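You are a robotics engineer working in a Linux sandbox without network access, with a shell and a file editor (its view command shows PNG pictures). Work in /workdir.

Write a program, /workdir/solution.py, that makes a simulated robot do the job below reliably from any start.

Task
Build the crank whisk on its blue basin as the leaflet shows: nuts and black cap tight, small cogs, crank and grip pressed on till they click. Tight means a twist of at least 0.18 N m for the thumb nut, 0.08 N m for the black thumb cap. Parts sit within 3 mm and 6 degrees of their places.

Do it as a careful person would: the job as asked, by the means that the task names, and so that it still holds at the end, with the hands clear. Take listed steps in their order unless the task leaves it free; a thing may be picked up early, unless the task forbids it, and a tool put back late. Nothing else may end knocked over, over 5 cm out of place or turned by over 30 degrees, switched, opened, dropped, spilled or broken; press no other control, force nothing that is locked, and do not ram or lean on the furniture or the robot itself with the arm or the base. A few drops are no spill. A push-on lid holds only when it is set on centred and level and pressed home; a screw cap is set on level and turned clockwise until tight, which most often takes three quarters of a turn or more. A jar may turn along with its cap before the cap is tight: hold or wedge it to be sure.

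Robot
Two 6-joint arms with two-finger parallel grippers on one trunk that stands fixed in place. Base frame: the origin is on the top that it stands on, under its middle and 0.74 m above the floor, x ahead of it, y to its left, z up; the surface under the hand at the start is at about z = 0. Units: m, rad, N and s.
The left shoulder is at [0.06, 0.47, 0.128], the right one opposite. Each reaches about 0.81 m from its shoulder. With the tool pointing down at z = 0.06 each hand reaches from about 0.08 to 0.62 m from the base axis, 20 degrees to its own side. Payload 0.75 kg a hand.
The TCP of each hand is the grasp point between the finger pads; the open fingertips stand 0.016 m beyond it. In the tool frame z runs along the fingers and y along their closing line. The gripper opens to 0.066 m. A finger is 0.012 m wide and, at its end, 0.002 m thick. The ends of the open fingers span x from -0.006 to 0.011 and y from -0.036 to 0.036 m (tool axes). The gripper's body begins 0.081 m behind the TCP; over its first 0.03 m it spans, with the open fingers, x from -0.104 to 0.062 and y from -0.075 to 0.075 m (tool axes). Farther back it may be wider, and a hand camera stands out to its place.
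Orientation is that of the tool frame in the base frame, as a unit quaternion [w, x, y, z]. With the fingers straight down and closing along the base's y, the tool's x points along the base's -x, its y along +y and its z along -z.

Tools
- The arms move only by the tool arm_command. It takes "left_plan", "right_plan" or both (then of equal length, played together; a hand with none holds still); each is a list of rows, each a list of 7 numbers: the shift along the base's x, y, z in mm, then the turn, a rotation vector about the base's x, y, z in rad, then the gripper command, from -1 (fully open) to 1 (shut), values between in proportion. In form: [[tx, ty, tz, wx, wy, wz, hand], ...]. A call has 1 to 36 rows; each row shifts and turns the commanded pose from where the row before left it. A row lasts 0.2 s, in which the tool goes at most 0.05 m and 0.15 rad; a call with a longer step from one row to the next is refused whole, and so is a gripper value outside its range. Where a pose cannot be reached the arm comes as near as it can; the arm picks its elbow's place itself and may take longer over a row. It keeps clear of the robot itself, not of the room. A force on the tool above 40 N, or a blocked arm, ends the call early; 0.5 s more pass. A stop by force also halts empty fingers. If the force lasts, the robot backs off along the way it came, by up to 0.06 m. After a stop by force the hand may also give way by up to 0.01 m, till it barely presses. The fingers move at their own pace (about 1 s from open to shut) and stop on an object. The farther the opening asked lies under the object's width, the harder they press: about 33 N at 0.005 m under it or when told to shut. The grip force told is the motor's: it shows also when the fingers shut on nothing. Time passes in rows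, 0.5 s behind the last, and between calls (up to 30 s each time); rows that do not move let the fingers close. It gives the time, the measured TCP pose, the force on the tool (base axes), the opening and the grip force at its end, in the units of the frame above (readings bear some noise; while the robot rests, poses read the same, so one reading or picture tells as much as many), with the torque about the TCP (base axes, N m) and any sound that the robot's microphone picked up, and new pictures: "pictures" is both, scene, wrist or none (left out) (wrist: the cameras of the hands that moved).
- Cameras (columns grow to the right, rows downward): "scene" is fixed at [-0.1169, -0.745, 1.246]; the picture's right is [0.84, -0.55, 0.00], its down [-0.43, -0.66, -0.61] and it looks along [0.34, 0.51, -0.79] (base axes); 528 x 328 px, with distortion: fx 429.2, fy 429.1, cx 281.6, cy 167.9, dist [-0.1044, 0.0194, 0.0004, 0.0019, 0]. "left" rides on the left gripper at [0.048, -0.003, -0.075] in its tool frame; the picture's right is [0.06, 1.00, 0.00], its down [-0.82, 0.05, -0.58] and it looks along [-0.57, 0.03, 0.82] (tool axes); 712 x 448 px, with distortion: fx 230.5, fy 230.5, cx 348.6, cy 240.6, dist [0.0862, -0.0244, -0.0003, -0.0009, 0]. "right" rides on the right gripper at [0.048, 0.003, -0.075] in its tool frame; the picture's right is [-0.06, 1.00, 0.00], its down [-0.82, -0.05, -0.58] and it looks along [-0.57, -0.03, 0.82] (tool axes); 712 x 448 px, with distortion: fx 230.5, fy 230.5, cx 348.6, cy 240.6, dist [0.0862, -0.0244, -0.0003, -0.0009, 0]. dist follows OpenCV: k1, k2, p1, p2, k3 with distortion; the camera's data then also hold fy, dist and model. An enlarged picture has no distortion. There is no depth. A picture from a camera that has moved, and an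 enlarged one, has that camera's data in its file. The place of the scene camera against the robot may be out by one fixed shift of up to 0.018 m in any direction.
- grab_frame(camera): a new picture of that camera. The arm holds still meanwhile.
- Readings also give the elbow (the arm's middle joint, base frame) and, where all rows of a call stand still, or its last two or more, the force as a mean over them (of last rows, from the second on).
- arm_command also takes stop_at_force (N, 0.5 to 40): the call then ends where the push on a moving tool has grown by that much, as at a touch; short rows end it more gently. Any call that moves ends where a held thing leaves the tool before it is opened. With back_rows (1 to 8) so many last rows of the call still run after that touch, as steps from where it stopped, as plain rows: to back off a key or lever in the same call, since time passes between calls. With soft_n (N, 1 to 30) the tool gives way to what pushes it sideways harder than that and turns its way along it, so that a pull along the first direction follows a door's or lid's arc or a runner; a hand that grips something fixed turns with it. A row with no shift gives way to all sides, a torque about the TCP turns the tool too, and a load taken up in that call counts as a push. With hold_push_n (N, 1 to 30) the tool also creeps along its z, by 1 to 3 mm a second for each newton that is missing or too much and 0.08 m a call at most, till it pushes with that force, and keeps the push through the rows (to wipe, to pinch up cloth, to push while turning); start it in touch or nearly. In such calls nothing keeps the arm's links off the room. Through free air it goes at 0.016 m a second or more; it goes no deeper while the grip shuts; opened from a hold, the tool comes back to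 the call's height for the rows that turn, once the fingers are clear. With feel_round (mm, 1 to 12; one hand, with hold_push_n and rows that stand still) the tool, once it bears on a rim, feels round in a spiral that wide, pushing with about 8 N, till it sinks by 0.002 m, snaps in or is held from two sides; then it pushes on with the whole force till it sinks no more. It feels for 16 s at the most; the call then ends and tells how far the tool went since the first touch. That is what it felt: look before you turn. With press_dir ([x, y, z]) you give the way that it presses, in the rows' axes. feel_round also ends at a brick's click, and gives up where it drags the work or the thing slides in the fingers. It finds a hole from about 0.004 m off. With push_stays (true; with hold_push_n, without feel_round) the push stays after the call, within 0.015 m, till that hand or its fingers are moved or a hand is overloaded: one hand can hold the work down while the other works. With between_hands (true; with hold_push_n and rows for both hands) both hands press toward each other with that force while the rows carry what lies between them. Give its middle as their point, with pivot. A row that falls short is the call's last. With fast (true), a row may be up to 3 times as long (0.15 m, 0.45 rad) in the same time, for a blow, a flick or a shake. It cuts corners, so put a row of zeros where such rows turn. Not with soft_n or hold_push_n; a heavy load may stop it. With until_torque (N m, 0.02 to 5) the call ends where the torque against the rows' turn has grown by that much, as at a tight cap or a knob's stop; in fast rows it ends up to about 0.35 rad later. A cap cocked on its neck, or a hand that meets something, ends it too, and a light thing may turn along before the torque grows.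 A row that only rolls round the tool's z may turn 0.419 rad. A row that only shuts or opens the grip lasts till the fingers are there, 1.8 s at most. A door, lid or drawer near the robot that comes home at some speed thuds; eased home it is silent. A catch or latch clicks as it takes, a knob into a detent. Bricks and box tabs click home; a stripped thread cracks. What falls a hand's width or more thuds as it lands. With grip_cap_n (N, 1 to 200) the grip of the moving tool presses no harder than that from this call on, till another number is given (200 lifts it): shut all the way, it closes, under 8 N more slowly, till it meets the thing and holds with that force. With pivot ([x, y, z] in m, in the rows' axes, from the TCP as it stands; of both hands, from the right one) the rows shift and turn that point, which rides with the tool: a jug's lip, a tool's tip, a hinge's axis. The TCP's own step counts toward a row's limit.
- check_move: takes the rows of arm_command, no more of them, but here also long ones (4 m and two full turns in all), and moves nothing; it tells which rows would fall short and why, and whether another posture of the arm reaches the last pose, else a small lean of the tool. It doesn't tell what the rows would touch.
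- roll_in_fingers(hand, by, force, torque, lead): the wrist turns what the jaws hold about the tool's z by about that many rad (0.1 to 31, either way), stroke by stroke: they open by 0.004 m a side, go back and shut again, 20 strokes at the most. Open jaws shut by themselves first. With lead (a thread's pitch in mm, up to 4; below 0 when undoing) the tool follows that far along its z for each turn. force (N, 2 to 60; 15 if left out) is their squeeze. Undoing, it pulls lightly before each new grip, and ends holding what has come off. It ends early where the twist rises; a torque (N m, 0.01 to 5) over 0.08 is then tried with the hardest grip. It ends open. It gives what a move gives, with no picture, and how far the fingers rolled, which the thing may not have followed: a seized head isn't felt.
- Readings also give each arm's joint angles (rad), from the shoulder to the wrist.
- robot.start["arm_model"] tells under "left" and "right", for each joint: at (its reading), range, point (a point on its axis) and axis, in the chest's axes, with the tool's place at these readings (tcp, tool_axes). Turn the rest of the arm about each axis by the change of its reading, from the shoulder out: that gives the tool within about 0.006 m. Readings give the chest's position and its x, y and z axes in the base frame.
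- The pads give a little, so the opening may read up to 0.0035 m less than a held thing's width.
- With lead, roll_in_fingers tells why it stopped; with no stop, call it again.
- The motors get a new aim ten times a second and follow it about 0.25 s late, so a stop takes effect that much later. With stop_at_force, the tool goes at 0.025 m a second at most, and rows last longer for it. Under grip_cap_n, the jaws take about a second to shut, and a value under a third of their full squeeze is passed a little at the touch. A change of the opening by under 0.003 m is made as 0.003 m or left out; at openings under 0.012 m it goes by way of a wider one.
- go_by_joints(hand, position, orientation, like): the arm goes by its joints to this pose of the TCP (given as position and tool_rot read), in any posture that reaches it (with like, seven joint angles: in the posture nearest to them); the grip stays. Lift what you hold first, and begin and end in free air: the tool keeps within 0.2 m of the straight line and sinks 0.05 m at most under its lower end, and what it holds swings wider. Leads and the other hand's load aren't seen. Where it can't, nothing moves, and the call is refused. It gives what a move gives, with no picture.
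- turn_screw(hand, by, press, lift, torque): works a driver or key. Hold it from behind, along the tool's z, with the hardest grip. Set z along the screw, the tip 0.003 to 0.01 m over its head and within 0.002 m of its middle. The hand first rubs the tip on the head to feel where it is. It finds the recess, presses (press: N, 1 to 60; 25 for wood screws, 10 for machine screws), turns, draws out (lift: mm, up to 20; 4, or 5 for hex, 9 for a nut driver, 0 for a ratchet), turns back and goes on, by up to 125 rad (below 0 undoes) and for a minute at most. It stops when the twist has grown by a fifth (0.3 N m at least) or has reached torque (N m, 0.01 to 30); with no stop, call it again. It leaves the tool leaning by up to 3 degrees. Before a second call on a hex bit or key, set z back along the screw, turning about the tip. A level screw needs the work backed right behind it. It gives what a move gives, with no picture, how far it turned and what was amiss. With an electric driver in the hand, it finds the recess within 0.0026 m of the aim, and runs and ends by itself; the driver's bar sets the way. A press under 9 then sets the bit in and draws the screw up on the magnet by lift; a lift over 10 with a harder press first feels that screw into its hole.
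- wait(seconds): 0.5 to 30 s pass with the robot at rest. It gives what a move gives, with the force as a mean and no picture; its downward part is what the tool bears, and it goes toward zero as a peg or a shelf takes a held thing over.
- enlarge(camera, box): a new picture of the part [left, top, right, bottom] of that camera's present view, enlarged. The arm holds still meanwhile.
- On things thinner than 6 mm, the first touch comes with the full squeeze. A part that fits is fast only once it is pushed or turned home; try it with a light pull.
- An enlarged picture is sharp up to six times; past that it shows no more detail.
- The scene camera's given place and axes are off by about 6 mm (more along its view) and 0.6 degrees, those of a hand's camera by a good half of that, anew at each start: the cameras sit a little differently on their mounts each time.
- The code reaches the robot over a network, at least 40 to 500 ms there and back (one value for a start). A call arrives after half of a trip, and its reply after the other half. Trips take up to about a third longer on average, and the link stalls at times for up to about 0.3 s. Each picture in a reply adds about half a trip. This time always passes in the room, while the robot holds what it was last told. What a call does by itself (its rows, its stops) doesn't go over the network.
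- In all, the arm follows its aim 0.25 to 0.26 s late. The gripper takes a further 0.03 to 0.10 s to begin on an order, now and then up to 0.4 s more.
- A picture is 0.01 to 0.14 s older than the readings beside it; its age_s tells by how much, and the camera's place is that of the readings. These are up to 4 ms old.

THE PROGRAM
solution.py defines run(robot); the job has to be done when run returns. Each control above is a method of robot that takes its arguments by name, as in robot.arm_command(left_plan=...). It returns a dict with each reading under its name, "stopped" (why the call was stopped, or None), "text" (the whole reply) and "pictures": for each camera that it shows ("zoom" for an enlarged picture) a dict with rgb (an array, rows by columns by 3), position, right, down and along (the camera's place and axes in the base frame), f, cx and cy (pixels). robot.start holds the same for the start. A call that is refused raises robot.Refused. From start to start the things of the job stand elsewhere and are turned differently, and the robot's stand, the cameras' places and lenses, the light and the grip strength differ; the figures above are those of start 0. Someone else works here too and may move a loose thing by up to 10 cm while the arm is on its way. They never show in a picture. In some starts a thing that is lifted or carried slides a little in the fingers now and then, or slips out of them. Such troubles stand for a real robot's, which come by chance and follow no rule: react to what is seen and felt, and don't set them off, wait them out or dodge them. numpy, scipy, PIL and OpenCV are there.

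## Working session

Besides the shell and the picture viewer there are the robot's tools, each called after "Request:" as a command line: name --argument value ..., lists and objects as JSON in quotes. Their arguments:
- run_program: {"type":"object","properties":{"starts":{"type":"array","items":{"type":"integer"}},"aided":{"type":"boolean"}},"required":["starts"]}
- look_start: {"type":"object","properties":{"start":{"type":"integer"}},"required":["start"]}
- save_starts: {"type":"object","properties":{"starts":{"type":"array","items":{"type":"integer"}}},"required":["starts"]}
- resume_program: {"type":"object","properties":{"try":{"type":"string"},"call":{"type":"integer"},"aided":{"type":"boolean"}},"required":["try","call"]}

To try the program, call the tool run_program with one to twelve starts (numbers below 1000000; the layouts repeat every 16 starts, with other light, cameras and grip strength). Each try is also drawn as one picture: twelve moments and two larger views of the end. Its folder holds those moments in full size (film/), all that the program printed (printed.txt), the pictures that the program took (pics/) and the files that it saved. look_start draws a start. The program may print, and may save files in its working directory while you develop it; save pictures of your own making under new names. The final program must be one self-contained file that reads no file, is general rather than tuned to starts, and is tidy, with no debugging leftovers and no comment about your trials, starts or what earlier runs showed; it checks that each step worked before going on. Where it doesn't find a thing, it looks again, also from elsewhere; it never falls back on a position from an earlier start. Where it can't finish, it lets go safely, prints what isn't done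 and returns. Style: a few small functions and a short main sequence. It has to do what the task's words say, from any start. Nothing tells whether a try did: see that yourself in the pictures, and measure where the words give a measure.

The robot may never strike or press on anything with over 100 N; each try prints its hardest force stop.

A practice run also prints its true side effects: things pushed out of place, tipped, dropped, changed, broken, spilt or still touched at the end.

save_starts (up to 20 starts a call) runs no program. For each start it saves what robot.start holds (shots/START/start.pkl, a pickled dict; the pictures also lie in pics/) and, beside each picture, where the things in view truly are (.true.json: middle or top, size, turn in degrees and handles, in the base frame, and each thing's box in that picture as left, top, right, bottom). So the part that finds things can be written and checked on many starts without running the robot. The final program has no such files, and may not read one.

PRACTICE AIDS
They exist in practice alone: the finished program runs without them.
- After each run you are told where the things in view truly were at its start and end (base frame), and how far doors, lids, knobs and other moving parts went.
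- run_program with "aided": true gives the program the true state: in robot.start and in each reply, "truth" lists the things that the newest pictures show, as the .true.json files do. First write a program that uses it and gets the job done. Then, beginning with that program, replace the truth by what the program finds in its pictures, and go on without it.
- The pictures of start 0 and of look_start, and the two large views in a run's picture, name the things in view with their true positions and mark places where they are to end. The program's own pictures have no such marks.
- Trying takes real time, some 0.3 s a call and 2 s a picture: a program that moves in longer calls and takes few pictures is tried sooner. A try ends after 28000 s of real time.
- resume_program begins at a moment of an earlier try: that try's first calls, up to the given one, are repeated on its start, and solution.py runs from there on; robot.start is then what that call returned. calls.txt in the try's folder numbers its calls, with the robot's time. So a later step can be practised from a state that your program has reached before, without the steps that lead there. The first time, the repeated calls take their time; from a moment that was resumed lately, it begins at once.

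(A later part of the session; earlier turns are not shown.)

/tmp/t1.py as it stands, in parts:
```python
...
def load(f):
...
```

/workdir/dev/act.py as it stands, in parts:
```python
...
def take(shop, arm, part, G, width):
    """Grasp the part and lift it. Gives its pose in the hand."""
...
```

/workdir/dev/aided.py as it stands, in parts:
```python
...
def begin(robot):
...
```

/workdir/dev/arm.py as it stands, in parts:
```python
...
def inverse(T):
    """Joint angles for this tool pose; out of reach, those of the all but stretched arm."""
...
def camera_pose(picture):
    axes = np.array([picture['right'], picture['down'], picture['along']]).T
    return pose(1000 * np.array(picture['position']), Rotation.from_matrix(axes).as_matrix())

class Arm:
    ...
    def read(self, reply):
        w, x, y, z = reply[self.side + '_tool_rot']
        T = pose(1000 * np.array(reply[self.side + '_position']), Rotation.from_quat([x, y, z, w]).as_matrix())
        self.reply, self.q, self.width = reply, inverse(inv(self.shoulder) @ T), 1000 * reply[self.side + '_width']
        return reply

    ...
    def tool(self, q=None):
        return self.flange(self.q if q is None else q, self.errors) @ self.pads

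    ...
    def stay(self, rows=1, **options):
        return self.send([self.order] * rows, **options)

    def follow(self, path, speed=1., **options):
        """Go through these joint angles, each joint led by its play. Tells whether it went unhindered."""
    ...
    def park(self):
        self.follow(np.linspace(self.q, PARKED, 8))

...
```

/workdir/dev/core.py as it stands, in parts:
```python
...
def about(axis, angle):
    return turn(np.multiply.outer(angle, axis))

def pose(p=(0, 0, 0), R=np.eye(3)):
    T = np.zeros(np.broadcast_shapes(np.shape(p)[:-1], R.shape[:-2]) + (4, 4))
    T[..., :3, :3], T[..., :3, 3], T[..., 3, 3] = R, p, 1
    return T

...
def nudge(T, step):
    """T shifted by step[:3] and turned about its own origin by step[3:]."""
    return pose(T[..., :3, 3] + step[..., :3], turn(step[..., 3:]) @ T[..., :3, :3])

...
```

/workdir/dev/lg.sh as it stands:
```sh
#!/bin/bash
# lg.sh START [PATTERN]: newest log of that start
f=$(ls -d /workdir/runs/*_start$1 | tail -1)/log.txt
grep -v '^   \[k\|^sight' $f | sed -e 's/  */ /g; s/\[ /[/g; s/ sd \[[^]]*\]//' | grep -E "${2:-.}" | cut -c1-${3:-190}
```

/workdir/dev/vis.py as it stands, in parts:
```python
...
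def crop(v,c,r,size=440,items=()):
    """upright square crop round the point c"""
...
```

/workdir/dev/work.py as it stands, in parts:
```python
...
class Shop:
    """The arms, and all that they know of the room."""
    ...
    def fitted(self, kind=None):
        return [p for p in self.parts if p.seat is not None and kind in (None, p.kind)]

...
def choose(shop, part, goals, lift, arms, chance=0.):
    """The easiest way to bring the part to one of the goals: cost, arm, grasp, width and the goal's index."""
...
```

```bash
cd /workdir && cat > solution.py <<'E'
import sys; sys.path.insert(0,'/workdir/dev')
from aided import *
def run(robot):
    shop = begin(robot)
    send = Arm.send
    def spy(self, orders, **o):
        ok = send(self, orders, **o)
        r = robot.grab_frame(camera='scene')
        b = [t for t in r['truth'] if 'basin' in t['name']]
        STATE['n'] += 1; cv2.imwrite(f"s{STATE['n']:03d}.jpg", r['pictures']['scene']['rgb'][:, :, ::-1])
        log('SPY', STATE['n'], self.tool()[:3, 3], ((self.order - self.q) * 1000).round(), self.reply[self.side + '_force'], b and (b[0]['centre'], b[0]['yaw']))
        return ok
    Arm.send = spy
    part = [p for p in shop.parts if p.kind is NUT and p.seat is None][0]
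    base = shop.fitted(BRIDGE)[0]
    seats = NUT.seats[1] @ pose(R=about(Z, NUT.ways))
    cost, arm, G, width, k = choose(shop, part, base.T @ seats, NUT.clear, shop.arms)
    take(shop, arm, part, G, width)
E
```

```text
(no output)
```

Request:
resume_program --try "021_start0" --call 220 --aided true

```text
start 0: the program ran to its end; ended at 269 s after 27 calls; force stops 0; side effects: cw nut1 is still touched; picture: runs/022_start0/film.png
truly, at the start (base frame, m): eared whisking basin middle [0.345, 0.0, 0.072], turned -90.0 degrees; whisk bridge middle [0.335, 0.3, 0.061], turned -90.0 degrees; wire beater middle [0.504, 0.146, 0.068], turned 80.0 degrees; wire beater middle [0.473, 0.341, 0.068], turned 51.0 degrees; splash guard middle [0.457, -0.225, 0.027], turned -90.0 degrees; splash guard middle [0.198, -0.125, 0.027], turned -83.0 degrees; drive cog middle [0.384, -0.298, 0.038], turned -108.0 degrees; cog housing middle [0.459, -0.434, 0.026], turned 110.0 degrees; small cog middle [0.204, -0.021, 0.022], turned -89.0 degrees; thumb nut middle [0.267, 0.169, 0.02], turned -70.0 degrees; small cog middle [0.47, -0.334, 0.022], turned 143.0 degrees; thumb nut middle [0.215, 0.165, 0.02], turned -175.0 degrees; crank arm middle [0.223, -0.302, 0.027], turned 152.0 degrees; black thumb cap middle [0.236, 0.236, 0.021], turned -98.0 degrees; crank grip middle [0.309, -0.412, 0.025], turned 77.0 degrees; whisk board middle [0.345, 0.0, 0.016], turned -90.0 degrees
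truly, at the end (base frame, m): eared whisking basin middle [0.369, 0.004, 0.072], turned -99.0 degrees; whisk bridge middle [0.368, 0.003, 0.144], turned -98.0 degrees; wire beater middle [0.373, 0.038, 0.08], turned 7.0 degrees; wire beater middle [0.364, -0.029, 0.08], turned -56.0 degrees; splash guard middle [0.457, -0.225, 0.027], turned -90.0 degrees; splash guard middle [0.198, -0.125, 0.027], turned -83.0 degrees; drive cog middle [0.384, -0.298, 0.038], turned -108.0 degrees; cog housing middle [0.459, -0.434, 0.026], turned 110.0 degrees; small cog middle [0.204, -0.021, 0.022], turned -89.0 degrees; thumb nut middle [0.383, 0.1, 0.131], turned -106.0 degrees; small cog middle [0.47, -0.334, 0.022], turned 143.0 degrees; thumb nut middle [0.206, 0.162, 0.044], turned 177.0 degrees; crank arm middle [0.223, -0.303, 0.027], turned 152.0 degrees; black thumb cap middle [0.236, 0.236, 0.021], turned -98.0 degrees; crank grip middle [0.302, -0.41, 0.024], turned 155.0 degrees; whisk board middle [0.345, 0.0, 0.016], turned -90.0 degrees
```

```bash
cd /workdir && grep SPY runs/022_start0/log.txt | sed 's/  */ /g' | cut -c1-200; ls runs/022_start0
```

```text
SPY 1 [-134.24 134.72 192.07] [ 0. -6. 7. 3. 6. 7.] [1.5, -1.3, 4.8] ([0.346, 0.0, 0.072], -89.0)
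SPY 2 [-133.62 141.03 66.01] [-1. 1. -3. 1. 0. -9.] [0.5, -2.7, 5.6] ([0.346, 0.0, 0.072], -89.0)
SPY 4 [-130.09 144.87 49.61] [ 1. 0. -19. -3. 11. -6.] [-4.8, 15.0, 0.4] ([0.346, 0.0, 0.072], -89.0)
SPY 6 [-137.83 150.33 35.28] [ 33. -36. 5. 5. -5. -65.] [-3.6, -19.1, -2.0] ([0.346, 0.0, 0.072], -89.0)
SPY 7 [-128.21 159.33 32.25] [ 32. -28. -1. 12. -2. -55.] [-2.6, -14.0, 1.1] ([0.367, 0.004, 0.072], -98.0)
SPY 8 [-124.51 162.47 29.08] [ 18. 6. -4. 1. -3. -14.] [-3.8, -2.0, 11.5] ([0.369, 0.004, 0.072], -99.0)
SPY 9 [-124.32 162.29 28.79] [-5. 6. -5. 2. -6. -5.] [-3.9, 9.9, 10.7] ([0.369, 0.004, 0.072], -99.0)
SPY 10 [-124.73 161.7 28.8 ] [-14. 6. -4. -8. -9. -4.] [0.7, 8.2, 12.6] ([0.369, 0.004, 0.072], -99.0)
SPY 11 [-125.23 161.31 28.81] [-20. 4. -3. -18. -13. -10.] [2.8, 10.6, 15.0] ([0.369, 0.004, 0.072], -99.0)
SPY 12 [-128.14 159.2 28.85] [-15. 5. -2. -29. -13. 2.] [4.9, 7.1, 17.4] ([0.369, 0.004, 0.072], -99.0)
SPY 13 [-129.04 158. 28.77] [-14. 6. -2. -24. -11. 7.] [3.9, 8.5, 14.6] ([0.369, 0.004, 0.072], -99.0)
SPY 14 [-136.84 154.77 52.83] [ -1. -37. -23. -2. 13. 4.] [-0.7, 1.7, -8.6] ([0.369, 0.004, 0.072], -99.0)
calls.txt
film
film.png
k
log.txt
pics
printed.txt
s001.jpg
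s002.jpg
s004.jpg
s006.jpg
s007.jpg
s008.jpg
s009.jpg
s010.jpg
s011.jpg
s012.jpg
s013.jpg
s014.jpg
solution.py
```

```bash
cd /workdir && python - <<'E'
from PIL import Image
ims=[Image.open(f'runs/022_start0/s{n:03d}.jpg').crop((130,20,330,170)).resize((800,600),Image.LANCZOS) for n in (2,6)]
W=Image.new('RGB',(1600,600)); W.paste(ims[0],(0,0)); W.paste(ims[1],(800,0)); W.save('/tmp/m.png')
E
```

```text
(no output)
```

View /tmp/m.png

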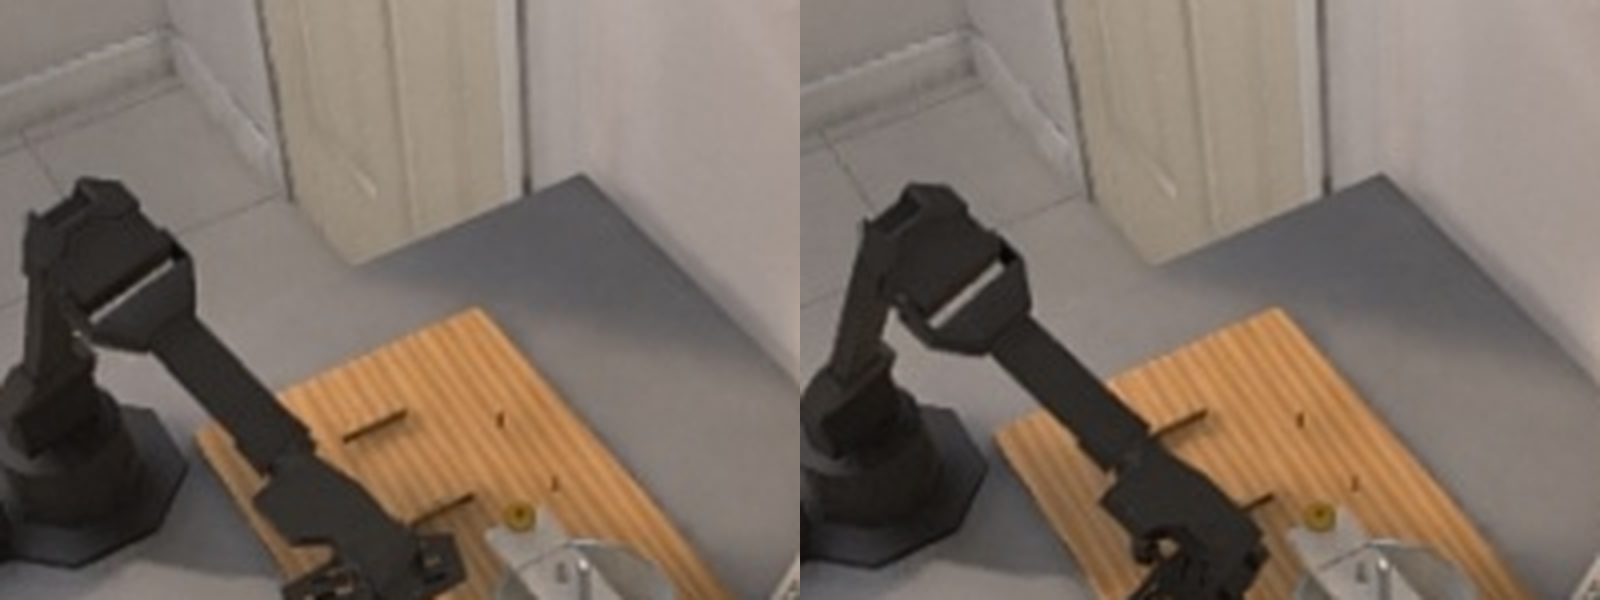

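```bash
cd /workdir && python - <<'E'
from PIL import Image
ims=[Image.open(f'runs/022_start0/s{n:03d}.jpg').crop((180,120,320,240)).resize((700,600),Image.LANCZOS).point(lambda v:min(255,int(255*(v/255)**.6))) for n in (2,6)]
W=Image.new('RGB',(1400,600)); W.paste(ims[0],(0,0)); W.paste(ims[1],(700,0)); W.save('/tmp/m.png')
E
```

```text
(no output)
```

View /tmp/m.png

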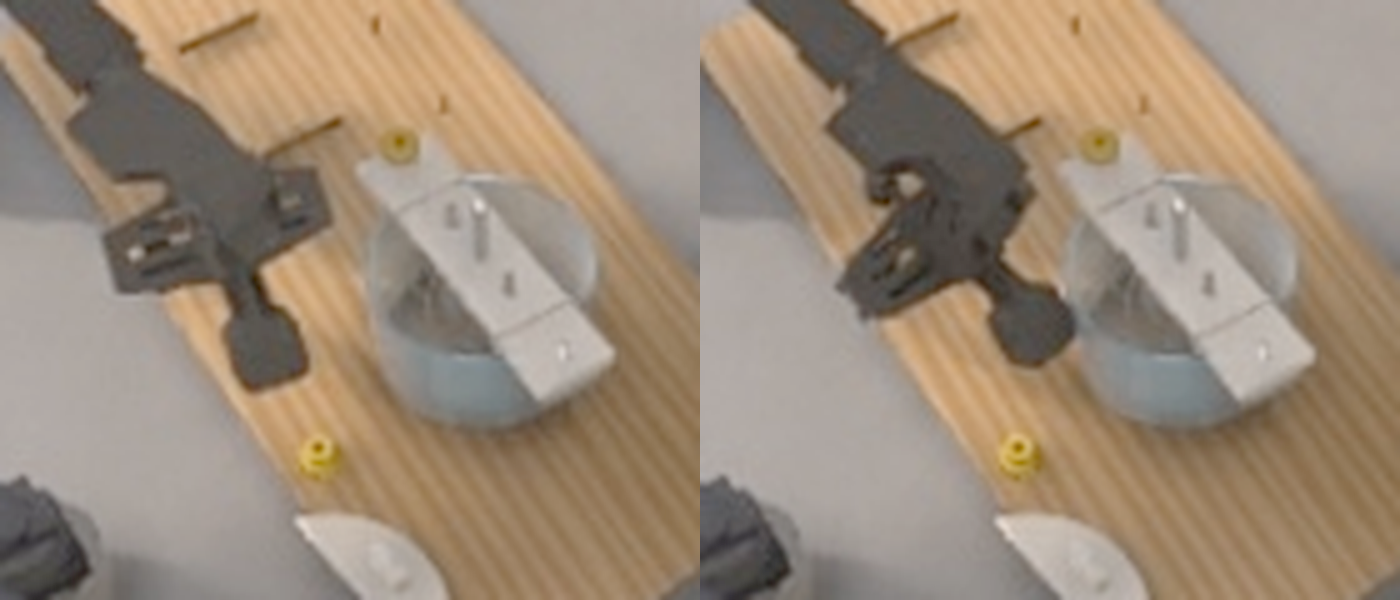

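```bash
cd /workdir
cat > solution.py <<'E'
import sys; sys.path.insert(0,'/workdir/dev')
from aided import *
def run(robot):
    shop = Shop(Spy(robot)); rec = []
    for a in shop.arms: a.park()
    a = shop.arms[0]; rng = np.random.default_rng(1)
    for k in range(10):
        q = PARKED + rng.uniform(-1, 1, 6) * [.5, .15, .15, .3, .3, 2.]
        q[0] -= .4
        a.follow(np.linspace(a.q, q, 6))
        r0 = a.reply
        r1 = robot.enlarge(camera='left', box=[0, 0, 712, 448])
        r2 = robot.wait(seconds=1)
        r3 = robot.grab_frame(camera='left')
        strip = lambda r: {k: ({c: {kk: vv for kk, vv in p.items() if kk != 'rgb'} for c, p in v.items()} if k == 'pictures' else v) for k, v in r.items()}
        rec.append([strip(r) for r in (r0, r1, r2, r3)])
    pickle.dump((strip(robot.start), rec), open('rec.pkl', 'wb'))
E
```

```text
(no output)
```

Request:
run_program --starts '[27]' --aided true

```text
start 27: the program ran to its end; ended at 50 s after 44 calls; force stops 0; side effects: none; picture: runs/023_start27/film.png
truly, at the start (base frame, m): eared whisking basin middle [0.345, 0.0, 0.072], turned -90.0 degrees; whisk bridge middle [0.335, 0.3, 0.061], turned -90.0 degrees; wire beater middle [0.508, 0.133, 0.068], turned 120.0 degrees; wire beater middle [0.419, 0.278, 0.068], turned -122.0 degrees; splash guard middle [0.457, -0.225, 0.027], turned -90.0 degrees; splash guard middle [0.367, -0.225, 0.027], turned -90.0 degrees; drive cog middle [0.239, -0.16, 0.038], turned 132.0 degrees; cog housing middle [0.303, -0.39, 0.026], turned 68.0 degrees; small cog middle [0.239, -0.015, 0.022], turned -180.0 degrees; thumb nut middle [0.223, 0.077, 0.02], turned 79.0 degrees; small cog middle [0.191, -0.024, 0.022],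 turned 15.0 degrees; thumb nut middle [0.193, 0.188, 0.02], turned 57.0 degrees; crank arm middle [0.183, -0.24, 0.027], turned -97.0 degrees; black thumb cap middle [0.314, 0.158, 0.021], turned -67.0 degrees; crank grip middle [0.397, -0.415, 0.025], turned 21.0 degrees; whisk board middle [0.345, 0.0, 0.016], turned -90.0 degrees
truly, at the end (base frame, m): eared whisking basin middle [0.345, 0.0, 0.072], turned -90.0 degrees; whisk bridge middle [0.335, 0.3, 0.061], turned -90.0 degrees; wire beater middle [0.508, 0.133, 0.068], turned 120.0 degrees; wire beater middle [0.419, 0.278, 0.068], turned -122.0 degrees; splash guard middle [0.457, -0.225, 0.027], turned -90.0 degrees; splash guard middle [0.367, -0.225, 0.027], turned -90.0 degrees; drive cog middle [0.239, -0.16, 0.038], turned 132.0 degrees; cog housing middle [0.303, -0.39, 0.026], turned 68.0 degrees; small cog middle [0.239, -0.015, 0.022], turned -180.0 degrees; thumb nut middle [0.223, 0.077, 0.02], turned 79.0 degrees; small cog middle [0.191, -0.024, 0.022], turned 15.0 degrees; thumb nut middle [0.193, 0.188, 0.02], turned 57.0 degrees; black thumb cap middle [0.314, 0.158, 0.021], turned -67.0 degrees; crank grip middle [0.397, -0.415, 0.025], turned 21.0 degrees
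```

```bash
cd /workdir && cat > /tmp/t2.py <<'E'
import sys; sys.path.insert(0,'/workdir/dev')
from aided import *
s,rec=pickle.load(open('/workdir/runs/023_start27/rec.pkl','rb'))
def tool(r):
    w,x,y,z=r['left_tool_rot']; return pose(1000*np.array(r['left_position']),Rotation.from_quat([x,y,z,w]).as_matrix())
m0=inv(tool(s))@camera_pose(s['pictures']['left'])
print(list(rec[0][1].keys())); print(rec[0][1]['pictures'])
print(m0[:3,3])
for r0,r1,r2,r3 in rec:
    c1=camera_pose(r1['pictures']['zoom'])@inv(m0); c3=camera_pose(r3['pictures']['left'])@inv(m0)
    S=[1,1,1,1000,1000,1000]
    print(gap(c1,tool(r0))*S, gap(tool(r2),tool(r0))*S, gap(c3,tool(r2))*S, r0['left_joint angles'][-1])
E
python /tmp/t2.py
```

```text
['stopped', 'text', '1.00 times; it has an f, cx and cy of its own', 'truth', 'pictures']
{'zoom': {'position': array([0.26, 0.41, 0.38]), 'right': array([-0.05,  0.99,  0.15]), 'down': array([ 0.61, -0.09,  0.79]), 'along': array([ 0.79,  0.14, -0.6 ]), 'f': 231.2, 'cx': 338.4, 'cy': 246.2, 'age_s': 0.031}}
[ 49.5   -3.66 -74.25]
[ 0.91 -1.65  0.88  1.85 -3.39 -2.95] [ 1.6  -1.6   1.    2.65 -5.89 -4.18] [ 0.01 -0.27  0.31 -1.24  0.54  1.3 ] 0.307
[-0.5  -0.9  -0.4  -5.84  0.93 -0.08] [-1.1   0.   -0.3  -5.91  1.23  1.84] [ 0.31 -0.93 -0.34 -0.65  1.06 -1.57] -0.15
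[ 0.62 -1.57  0.41 -1.92 -3.6   0.28] [ 0.8  -1.4   0.8  -0.53 -5.9   0.53] [ 0.13 -0.42  0.15 -2.08  0.38 -0.51] 0.386
[-2.56 -2.59 -0.   -3.74 -0.55 -0.35] [-0.3   0.1  -0.3   1.93  0.27 -1.93] [-2.53 -2.52  0.1  -4.98 -0.1   1.  ] -1.915
[-0.37 -1.93  0.49 -2.5  -1.6   4.45] [ 1.3   1.5   0.5   1.48 -2.64  7.64] [-1.31 -2.49  0.31 -3.89 -1.52 -0.05] -1.876
[-2.86 -2.45 -0.02  2.46  2.54 -0.31] [-1.6   0.9  -0.2   7.8   2.88 -0.12] [-1.44 -3.89 -0.   -3.29 -0.87 -0.6 ] -1.688
[-3.24 -3.69  0.66 -5.55  2.41 -5.07] [-1.3  -1.2   0.8  -2.1   3.13 -6.46] [-1.97 -2.75  0.32 -4.91 -0.79  0.6 ] -1.396
[ 0.   -1.39 -0.09 -2.88 -1.56  6.7 ] [ 0.1   1.4  -0.3  -0.47  0.1   7.18] [-0.04 -2.54 -0.1  -2.23 -1.52  0.78] -1.023
[-1.25 -3.14  0.35 -3.56 -1.01 -7.13] [ 0.5  -0.6   0.7  -0.79 -1.08 -7.36] [-1.48 -2.82  0.1  -3.78 -1.37 -0.59] -1.203
[ 0.12 -0.96  0.15 -1.03  1.25  4.18] [-0.4   0.7   0.    0.22  1.58  4.55] [ 0.35 -1.47 -0.21 -0.35  0.61  0.22] 0.099
```

```bash
cd /workdir && cat >> /tmp/t2.py <<'E'
from scipy.optimize import least_squares
print()
sh=pose(1000*(np.array(s['arm_model']['left']['point'][1])+s['chest position']))
def fq(r):
    q=np.array(r['left_joint angles']); return q
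print(fq(s), inverse(inv(sh)@tool(s)))
rs=[s]+[r[2] for r in rec]; cs=[camera_pose(s['pictures']['left'])]+[camera_pose(r[3]['pictures']['left']) for r in rec]
def res(p):
    return np.concatenate([gap(nudge(pose(),p[:6])@tool(r)@nudge(m0,p[6:]),c)*[1,1,1,200,200,200] for r,c in zip(rs,cs)])
o=least_squares(res,np.zeros(12)); print(o.x*([1,1,1,1000,1000,1000]*2)); print(o.fun.reshape(-1,6))
for r in rec:
    print((fq(r[2])-fq(r[0]))*1000, (inverse(inv(sh)@tool(r[2]))-inverse(inv(sh)@tool(r[0])))*1000, (np.delete(fq(r[2]),2)-inverse(inv(sh)@tool(r[2])))*1000)
E
python /tmp/t2.py | tail -24
```

```text
[0.92 0.39 0.   0.96 0.   1.81 0.92] [-0.92  0.38  0.96 -0.    1.81 -0.92]
[-1.77 -1.75 -0.01 -2.19  0.76 -0.11 -1.7   0.8  -0.82 -2.   -0.26 -0.14]
[[ 0.2  -0.28  0.36 -0.04  0.1   0.  ]
 [-0.11 -0.09 -0.05  0.18 -0.03 -0.15]
 [ 0.01  0.32 -0.05  0.06 -0.23  0.36]
 [-0.03  0.    0.09  0.34 -0.03  0.22]
 [-0.04 -0.11  0.17  0.18  0.04 -0.19]
 [ 0.06 -0.48 -0.35  0.18  0.09  0.02]
 [-0.05  0.81 -0.45  0.01 -0.02  0.05]
 [ 0.15 -0.1   0.22  0.24  0.08 -0.02]
 [-0.18  0.02  0.09  0.05  0.06 -0.13]
 [ 0.02 -0.35 -0.13  0.12  0.07  0.07]
 [-0.03  0.24  0.09 -0.05 -0.22 -0.05]]
[ 4.  4.  0. -5. -3. -4.  0.] [-7.09  3.75 -4.91  5.14 -2.83 -2.26] [ 769.77    0.67   -0.75 -531.44    1.36  615.46]
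[-7. -4.  0.  4.  7.  2. -4.] [ 6.48 -3.91  4.45 -6.56  0.77  2.12] [ 157.57    0.64   -0.92  555.78    1.52 -305.81]
[ 5.  4.  0. -4. -3. -4.  3.] [-6.02  1.8  -3.06  4.63 -4.19 -5.34] [1136.93    1.18   -0.94   67.07    0.64  782.71]
[ 0.  0.  0.  0.  0.  2. -1.] [-1.97 -0.13  0.84  1.29  0.78  0.31] [ 1411.5     -1.24     1.37   245.05    -1.62 -3831.91]
[-7.  0.  0. -2.  0. -1.  0.] [ 3.69  2.4  -3.1   2.29 -2.48 -3.21] [ -119.83    -1.89     1.08   267.7      0.4  -3750.01]
[ 5. -2.  0.  0. -5.  7.  2.] [-7.02 -2.54  2.    7.93  6.48 -2.68] [  729.23     0.81    -0.69  -328.74     0.86 -3370.92]
[ 4.  0.  0. -1.  3.  2.  0.] [-5.32  2.13 -3.59 -4.09  1.76 -0.59] [ 1760.66    -1.19     2.44   507.89     0.29 -2790.04]
[-6. -2.  0.  2. -2. -2.  0.] [ 8.06 -1.35  1.81 -0.6  -0.5   0.69] [  608.71    -0.98     0.97    -8.24    -0.77 -2046.41]
[ 0.  2.  0. -2.  0. -2. -8.] [ 0.48  1.21 -3.12 -1.13 -0.75  7.75] [ 1500.59    -0.13     1.28  -344.63    -0.82 -2420.25]
[0. 0. 0. 1. 0. 1. 2.] [ 3.56 -0.94  0.38 -0.77  2.13 -0.87] [1394.87    0.93   -0.02 -426.07    1.45  202.49]
```

```bash
cd /workdir
cat > solution.py <<'E'
import sys; sys.path.insert(0,'/workdir/dev')
from aided import *
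def run(robot):
    shop = Shop(Spy(robot))
    for a in shop.arms: a.park()
    a = shop.arms[0]; rng = np.random.default_rng(1)
    a.follow(np.linspace(a.q, [-.95, .38, 1.36, .06, 1.35, .38], 6))
    def trace(tag, want):
        out = [(a.q - want) * 1000]
        for _ in range(3):
            a.read(robot.wait(seconds=.5)); out.append((a.q - want) * 1000)
        a.stay(1); out.append((a.q - want) * 1000)
        a.read(robot.wait(seconds=.5)); out.append((a.q - want) * 1000)
        log(tag, *[o.round().astype(int) for o in out])
    for size in (.1, .02, .008, .004):
        for k in range(6):
            step = rng.choice([-1, 1], 6) * size * (rng.random(6) < .6)
            want = a.q + step
            a.follow([want], .3)
            trace(f'{size} {np.sign(step).astype(int)}', want)
E
```

```text
(no output)
```

Request:
run_program --starts '[27]'

```text
start 27: the program ran to its end; ended at 174 s after 149 calls; force stops 0; side effects: none; picture: runs/024_start27/film.png
truly, at the start (base frame, m): eared whisking basin middle [0.345, 0.0, 0.072], turned -90.0 degrees; whisk bridge middle [0.335, 0.3, 0.061], turned -90.0 degrees; wire beater middle [0.508, 0.133, 0.068], turned 120.0 degrees; wire beater middle [0.419, 0.278, 0.068], turned -122.0 degrees; splash guard middle [0.457, -0.225, 0.027], turned -90.0 degrees; splash guard middle [0.367, -0.225, 0.027], turned -90.0 degrees; drive cog middle [0.239, -0.16, 0.038], turned 132.0 degrees; cog housing middle [0.303, -0.39, 0.026], turned 68.0 degrees; small cog middle [0.239, -0.015, 0.022], turned -180.0 degrees; thumb nut middle [0.223, 0.077, 0.02], turned 79.0 degrees; small cog middle [0.191, -0.024, 0.022], turned 15.0 degrees; thumb nut middle [0.193, 0.188, 0.02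], turned 57.0 degrees; crank arm middle [0.183, -0.24, 0.027], turned -97.0 degrees; black thumb cap middle [0.314, 0.158, 0.021], turned -67.0 degrees; crank grip middle [0.397, -0.415, 0.025], turned 21.0 degrees; whisk board middle [0.345, 0.0, 0.016], turned -90.0 degrees
truly, at the end (base frame, m): eared whisking basin middle [0.34, 0.029, 0.072], turned -87.0 degrees; whisk bridge middle [0.335, 0.3, 0.061], turned -90.0 degrees; wire beater middle [0.508, 0.133, 0.068], turned 120.0 degrees; wire beater middle [0.419, 0.278, 0.068], turned -122.0 degrees; splash guard middle [0.457, -0.225, 0.027], turned -90.0 degrees; splash guard middle [0.367, -0.225, 0.027], turned -90.0 degrees; drive cog middle [0.239, -0.16, 0.038], turned 132.0 degrees; cog housing middle [0.303, -0.39, 0.026], turned 68.0 degrees; small cog middle [0.239, -0.015, 0.022], turned -180.0 degrees; thumb nut middle [0.223, 0.077, 0.02], turned 79.0 degrees; small cog middle [0.191, -0.024, 0.022], turned 15.0 degrees; thumb nut middle [0.193, 0.188, 0.02], turned 57.0 degrees; black thumb cap middle [0.314, 0.158, 0.021], turned -67.0 degrees; crank grip middle [0.394, -0.408, 0.024], turned 99.0 degrees; whisk board middle [0.345, 0.0, 0.016], turned -90.0 degrees
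```

```bash
cd /workdir && dev/lg.sh 27 . 220
```

```text
 relax [0.41 -20.24 -0.21 -0.38 -0.74 0.32] 
 relax [0.16 -19.9 0.88 -0.01 -4.98 -1.84] 
0.1 [0 1 1 0 -1 -1] [-3 -20 2 -3 2 14] [-4 -20 3 0 0 11] [-4 -20 2 0 0 12] [-4 -20 2 0 0 11] [-4 -20 2 0 0 11] [-4 -20 2 0 0 11]
0.1 [-1 0 1 1 1 1] [18 -10 -18 12 9 -33] [16 -10 -16 14 9 -33] [17 -9 -17 13 11 -32] [16 -10 -16 13 10 -33] [16 -10 -15 13 10 -33] [15 -10 -15 14 10 -35]
0.1 [1 -1 0 0 0 1] [-10 31 13 -15 -3 24] [-9 27 15 -15 -4 26] [-9 27 15 -15 -3 24] [-9 27 15 -15 -3 24] [-9 26 15 -15 -3 24] [-8 26 13 -15 -2 25]
0.1 [1 -1 0 0 0 0] [0 6 4 -1 0 4] [1 5 4 0 -1 4] [1 6 1 0 1 5] [1 4 2 0 -1 5] [2 4 2 0 0 5] [1 4 2 0 0 4]
0.1 [-1 0 0 1 1 0] [-5 -5 0 -4 -7 -8] [-5 -6 1 -4 -7 -6] [-6 -6 1 -4 -7 -6] [-6 -7 1 -4 -7 -6] [-6 -7 2 -4 -7 -6] [-6 -7 2 -4 -7 -6]
0.1 [1 0 0 0 1 0] [1 -2 2 3 1 2] [2 -3 3 3 2 1] [2 -3 1 3 4 2] [3 -4 0 2 4 3] [2 -5 1 4 3 2] [2 -4 -1 4 5 3]
0.02 [0 0 -1 -1 -1 0] [2 -2 -8 -7 -4 4] [3 -1 -11 -9 -4 4] [4 -1 -13 -9 -3 5] [3 -1 -13 -8 -4 4] [3 -1 -14 -8 -3 3] [4 -2 -14 -10 -4 4]
0.02 [-1 0 0 0 1 -1] [-4 1 -1 0 0 -7] [-5 0 -2 -1 1 -8] [-5 0 -2 -1 2 -8] [-5 0 -2 -1 1 -8] [-5 0 -3 -1 2 -8] [-7 -1 -1 1 1 -10]
0.02 [-1 0 0 0 0 0] [3 0 -2 -2 2 -2] [2 0 -2 -2 3 -3] [2 0 -2 -2 3 -3] [2 0 -3 -2 4 -3] [1 -1 -3 -2 4 -3] [2 0 -3 -2 4 -3]
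0.02 [0 -1 0 1 1 -1] [-2 12 1 3 -6 0] [-3 10 3 5 -8 -2] [-3 9 4 5 -7 -2] [-3 9 4 5 -7 -2] [-4 9 3 5 -6 -2] [-4 9 3 5 -6 -2]
0.02 [-1 1 1 -1 0 -1] [4 5 5 -2 1 0] [3 6 7 -3 2 1] [2 5 7 -3 2 0] [2 6 7 -3 3 0] [2 6 8 -3 2 -1] [3 7 9 -4 2 0]
0.02 [0 0 0 1 -1 -1] [-1 0 1 7 0 5] [-1 0 2 7 -1 5] [-1 0 2 7 -1 5] [-1 2 1 6 0 3] [-1 2 1 6 0 3] [-1 2 2 6 -1 4]
0.008 [1 1 0 0 -1 -1] [4 -7 1 -1 -4 4] [5 -7 2 0 -5 4] [5 -7 3 0 -6 4] [5 -6 2 -1 -5 5] [5 -6 3 -1 -5 3] [5 -7 6 -1 -7 3]
0.008 [-1 0 0 1 1 -1] [-3 3 0 -1 9 -3] [-4 5 -2 0 12 -3] [-4 5 -2 0 12 -4] [-4 5 -2 0 12 -4] [-4 5 -2 0 12 -4] [-5 5 -1 0 11 -4]
0.008 [-1 -1 -1 0 0 0] [1 -9 2 2 -2 -1] [1 -10 1 2 -3 -1] [0 -11 1 3 -3 -2] [1 -12 1 1 -4 -2] [1 -11 -2 1 -3 -2] [1 -11 -3 1 -2 -2]
0.008 [0 1 1 1 -1 1] [0 6 -2 1 -5 4] [0 9 -2 2 -4 4] [0 9 -1 2 -5 4] [0 10 -2 1 -3 4] [-1 10 -1 2 -6 6] [-1 10 0 2 -6 6]
0.008 [0 1 -1 0 1 -1] [0 -3 -1 0 1 2] [0 -1 -4 1 4 -4] [0 0 -5 1 4 -1] [-1 -1 -4 3 2 -3] [-1 -1 -5 3 3 -3] [-1 0 -6 3 3 -3]
0.008 [1 1 1 0 1 0] [5 -4 3 -3 1 2] [6 -4 7 -3 -1 2] [6 -4 8 -3 -2 -1] [6 -3 7 -2 0 -1] [7 -3 9 -4 -2 0] [7 -2 8 -4 0 0]
0.004 [-1 1 0 1 0 0] [-4 -3 2 1 -2 -1] [-4 -4 3 1 -3 -1] [-4 -2 3 2 -1 -2] [-4 -2 3 3 -1 0] [-4 -1 2 2 0 0] [-4 -1 3 2 0 0]
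0.004 [1 -1 1 1 0 -1] [3 0 -3 -4 6 4] [2 -1 -2 0 4 -2] [2 -2 -1 0 4 -2] [3 -2 -2 0 5 -2] [2 -2 -2 0 5 -2] [2 -2 -2 0 6 -2]
0.004 [0 1 1 0 1 0] [0 3 -1 0 -5 -1] [0 4 -1 -1 -5 -1] [0 4 0 0 -5 0] [0 5 -1 -1 -4 0] [0 5 0 -1 -4 0] [1 6 -2 -2 -2 -1]
0.004 [-1 0 -1 1 1 1] [-1 0 -2 -3 -3 4] [-2 1 -6 -4 -2 4] [-3 0 -5 -4 -3 5] [-3 -1 -4 -3 -5 5] [-3 0 -5 -3 -5 5] [-3 0 -5 -3 -5 5]
0.004 [1 0 0 0 0 0] [2 1 -2 1 2 10] [2 2 -3 1 2 8] [2 1 -2 2 1 9] [2 1 -3 2 1 9] [3 2 -4 2 2 10] [3 2 -5 2 2 10]
0.004 [-1 0 -1 0 1 0] [-1 0 4 0 2 -1] [-1 0 3 0 3 -1] [-2 1 2 0 3 -1] [-2 1 2 -1 3 -2] [-2 1 2 -1 3 -2] [-2 2 0 -1 4 -2]
```

```bash
cd /workdir && cat > solution.py <<'E'
import sys; sys.path.insert(0,'/workdir/dev')
from aided import *
def run(robot):
    shop = Shop(Spy(robot))
    for a in shop.arms: a.park()
    a = shop.arms[0]; rng = np.random.default_rng(1)
    a.follow(np.linspace(a.q, [-.3, .3, 1.25, .06, 1.35, .38], 6))
    rec = []; d = np.ones(6); home = a.order.copy()
    for k in range(150):
        d = np.where(rng.random(6) < .15, -d, d)
        d = np.where(abs(a.order - home) > .05, -np.sign(a.order - home), d)
        active = rng.random(6) < .5 if k < 100 else np.arange(6) >= 3
        step = d * active * rng.uniform(.001, .006, 6) * [.7, 2, 1, 1, 1, 1]
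        a.send([a.order + step]); qs = [a.q]; js = [a.reply['left_joint angles']]
        for _ in range(2):
            a.read(robot.wait(seconds=.5)); qs.append(a.q); js.append(a.reply['left_joint angles'])
        rec.append((a.order, qs, js))
    pickle.dump(rec, open('rec.pkl', 'wb'))
E
```

```text
(no output)
```

Request:
run_program --starts '[27]' --aided true

```text
start 27: the program ran to its end; ended at 497 s after 455 calls; force stops 0; side effects: none; picture: runs/025_start27/film.png
truly, at the start (base frame, m): eared whisking basin middle [0.345, 0.0, 0.072], turned -90.0 degrees; whisk bridge middle [0.335, 0.3, 0.061], turned -90.0 degrees; wire beater middle [0.508, 0.133, 0.068], turned 120.0 degrees; wire beater middle [0.419, 0.278, 0.068], turned -122.0 degrees; splash guard middle [0.457, -0.225, 0.027], turned -90.0 degrees; splash guard middle [0.367, -0.225, 0.027], turned -90.0 degrees; drive cog middle [0.239, -0.16, 0.038], turned 132.0 degrees; cog housing middle [0.303, -0.39, 0.026], turned 68.0 degrees; small cog middle [0.239, -0.015, 0.022], turned -180.0 degrees; thumb nut middle [0.223, 0.077, 0.02], turned 79.0 degrees; small cog middle [0.191, -0.024, 0.022], turned 15.0 degrees; thumb nut middle [0.193, 0.188, 0.02], turned 57.0 degrees; crank arm middle [0.183, -0.24, 0.027], turned -97.0 degrees; black thumb cap middle [0.314, 0.158, 0.021], turned -67.0 degrees; crank grip middle [0.397, -0.415, 0.025], turned 21.0 degrees; whisk board middle [0.345, 0.0, 0.016], turned -90.0 degrees
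truly, at the end (base frame, m): eared whisking basin middle [0.345, 0.0, 0.072], turned -90.0 degrees; whisk bridge middle [0.335, 0.3, 0.061], turned -90.0 degrees; wire beater middle [0.508, 0.133, 0.068], turned 120.0 degrees; wire beater middle [0.419, 0.278, 0.068], turned -122.0 degrees; splash guard middle [0.457, -0.225, 0.027], turned -90.0 degrees; splash guard middle [0.367, -0.225, 0.027], turned -90.0 degrees; drive cog middle [0.239, -0.16, 0.038], turned 132.0 degrees; cog housing middle [0.303, -0.39, 0.026], turned 68.0 degrees; small cog middle [0.239, -0.015, 0.022], turned -180.0 degrees; thumb nut middle [0.223, 0.077, 0.02], turned 79.0 degrees; small cog middle [0.191, -0.024, 0.022], turned 15.0 degrees; thumb nut middle [0.193, 0.188, 0.02], turned 57.0 degrees; black thumb cap middle [0.314, 0.158, 0.021], turned -67.0 degrees; crank grip middle [0.397, -0.415, 0.025], turned 21.0 degrees; whisk board middle [0.345, 0.0, 0.016], turned -90.0 degrees
```

```bash
cd /workdir && cat > /tmp/t3.py <<'E'
import pickle,numpy as np,cv2,glob
rec=pickle.load(open(sorted(glob.glob('/workdir/runs/*_start27/rec.pkl'))[-1],'rb'))
o=np.array([r[0] for r in rec])*1000; q=np.array([r[1] for r in rec])*1000
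im=np.full((6*170,1520,3),255,np.uint8)
for j in range(6):
    m=o[:,j].mean(); off=(q[:,2,j]-o[:,j]).mean(); s=1.5
    def P(k,v): return (int(10+k*10),int(85+170*j-(v-m)*s))
    for k in range(1,len(o)):
        cv2.line(im,P(k-1,o[k-1,j]),P(k,o[k,j]),(0,0,0),1)
        cv2.line(im,P(k-1,q[k-1,2,j]-off),P(k,q[k,2,j]-off),(0,0,255),1)
        cv2.circle(im,P(k,q[k,0,j]-off),1,(255,0,0),-1)
    cv2.putText(im,f'j{j} off {off:.1f}',(5,15+170*j),0,.5,(0,0,0))
cv2.imwrite('/tmp/m.png',im)
print((q[:,1]-q[:,0]).std(0),(q[:,2]-q[:,1]).std(0))
E
python /tmp/t3.py
```

```text
[0.47644135 0.96189609 1.50937336 0.99673334 1.7672151  1.49676716] [0.38800313 0.86197309 1.30020268 0.82175299 1.31432825 0.74494325]
```

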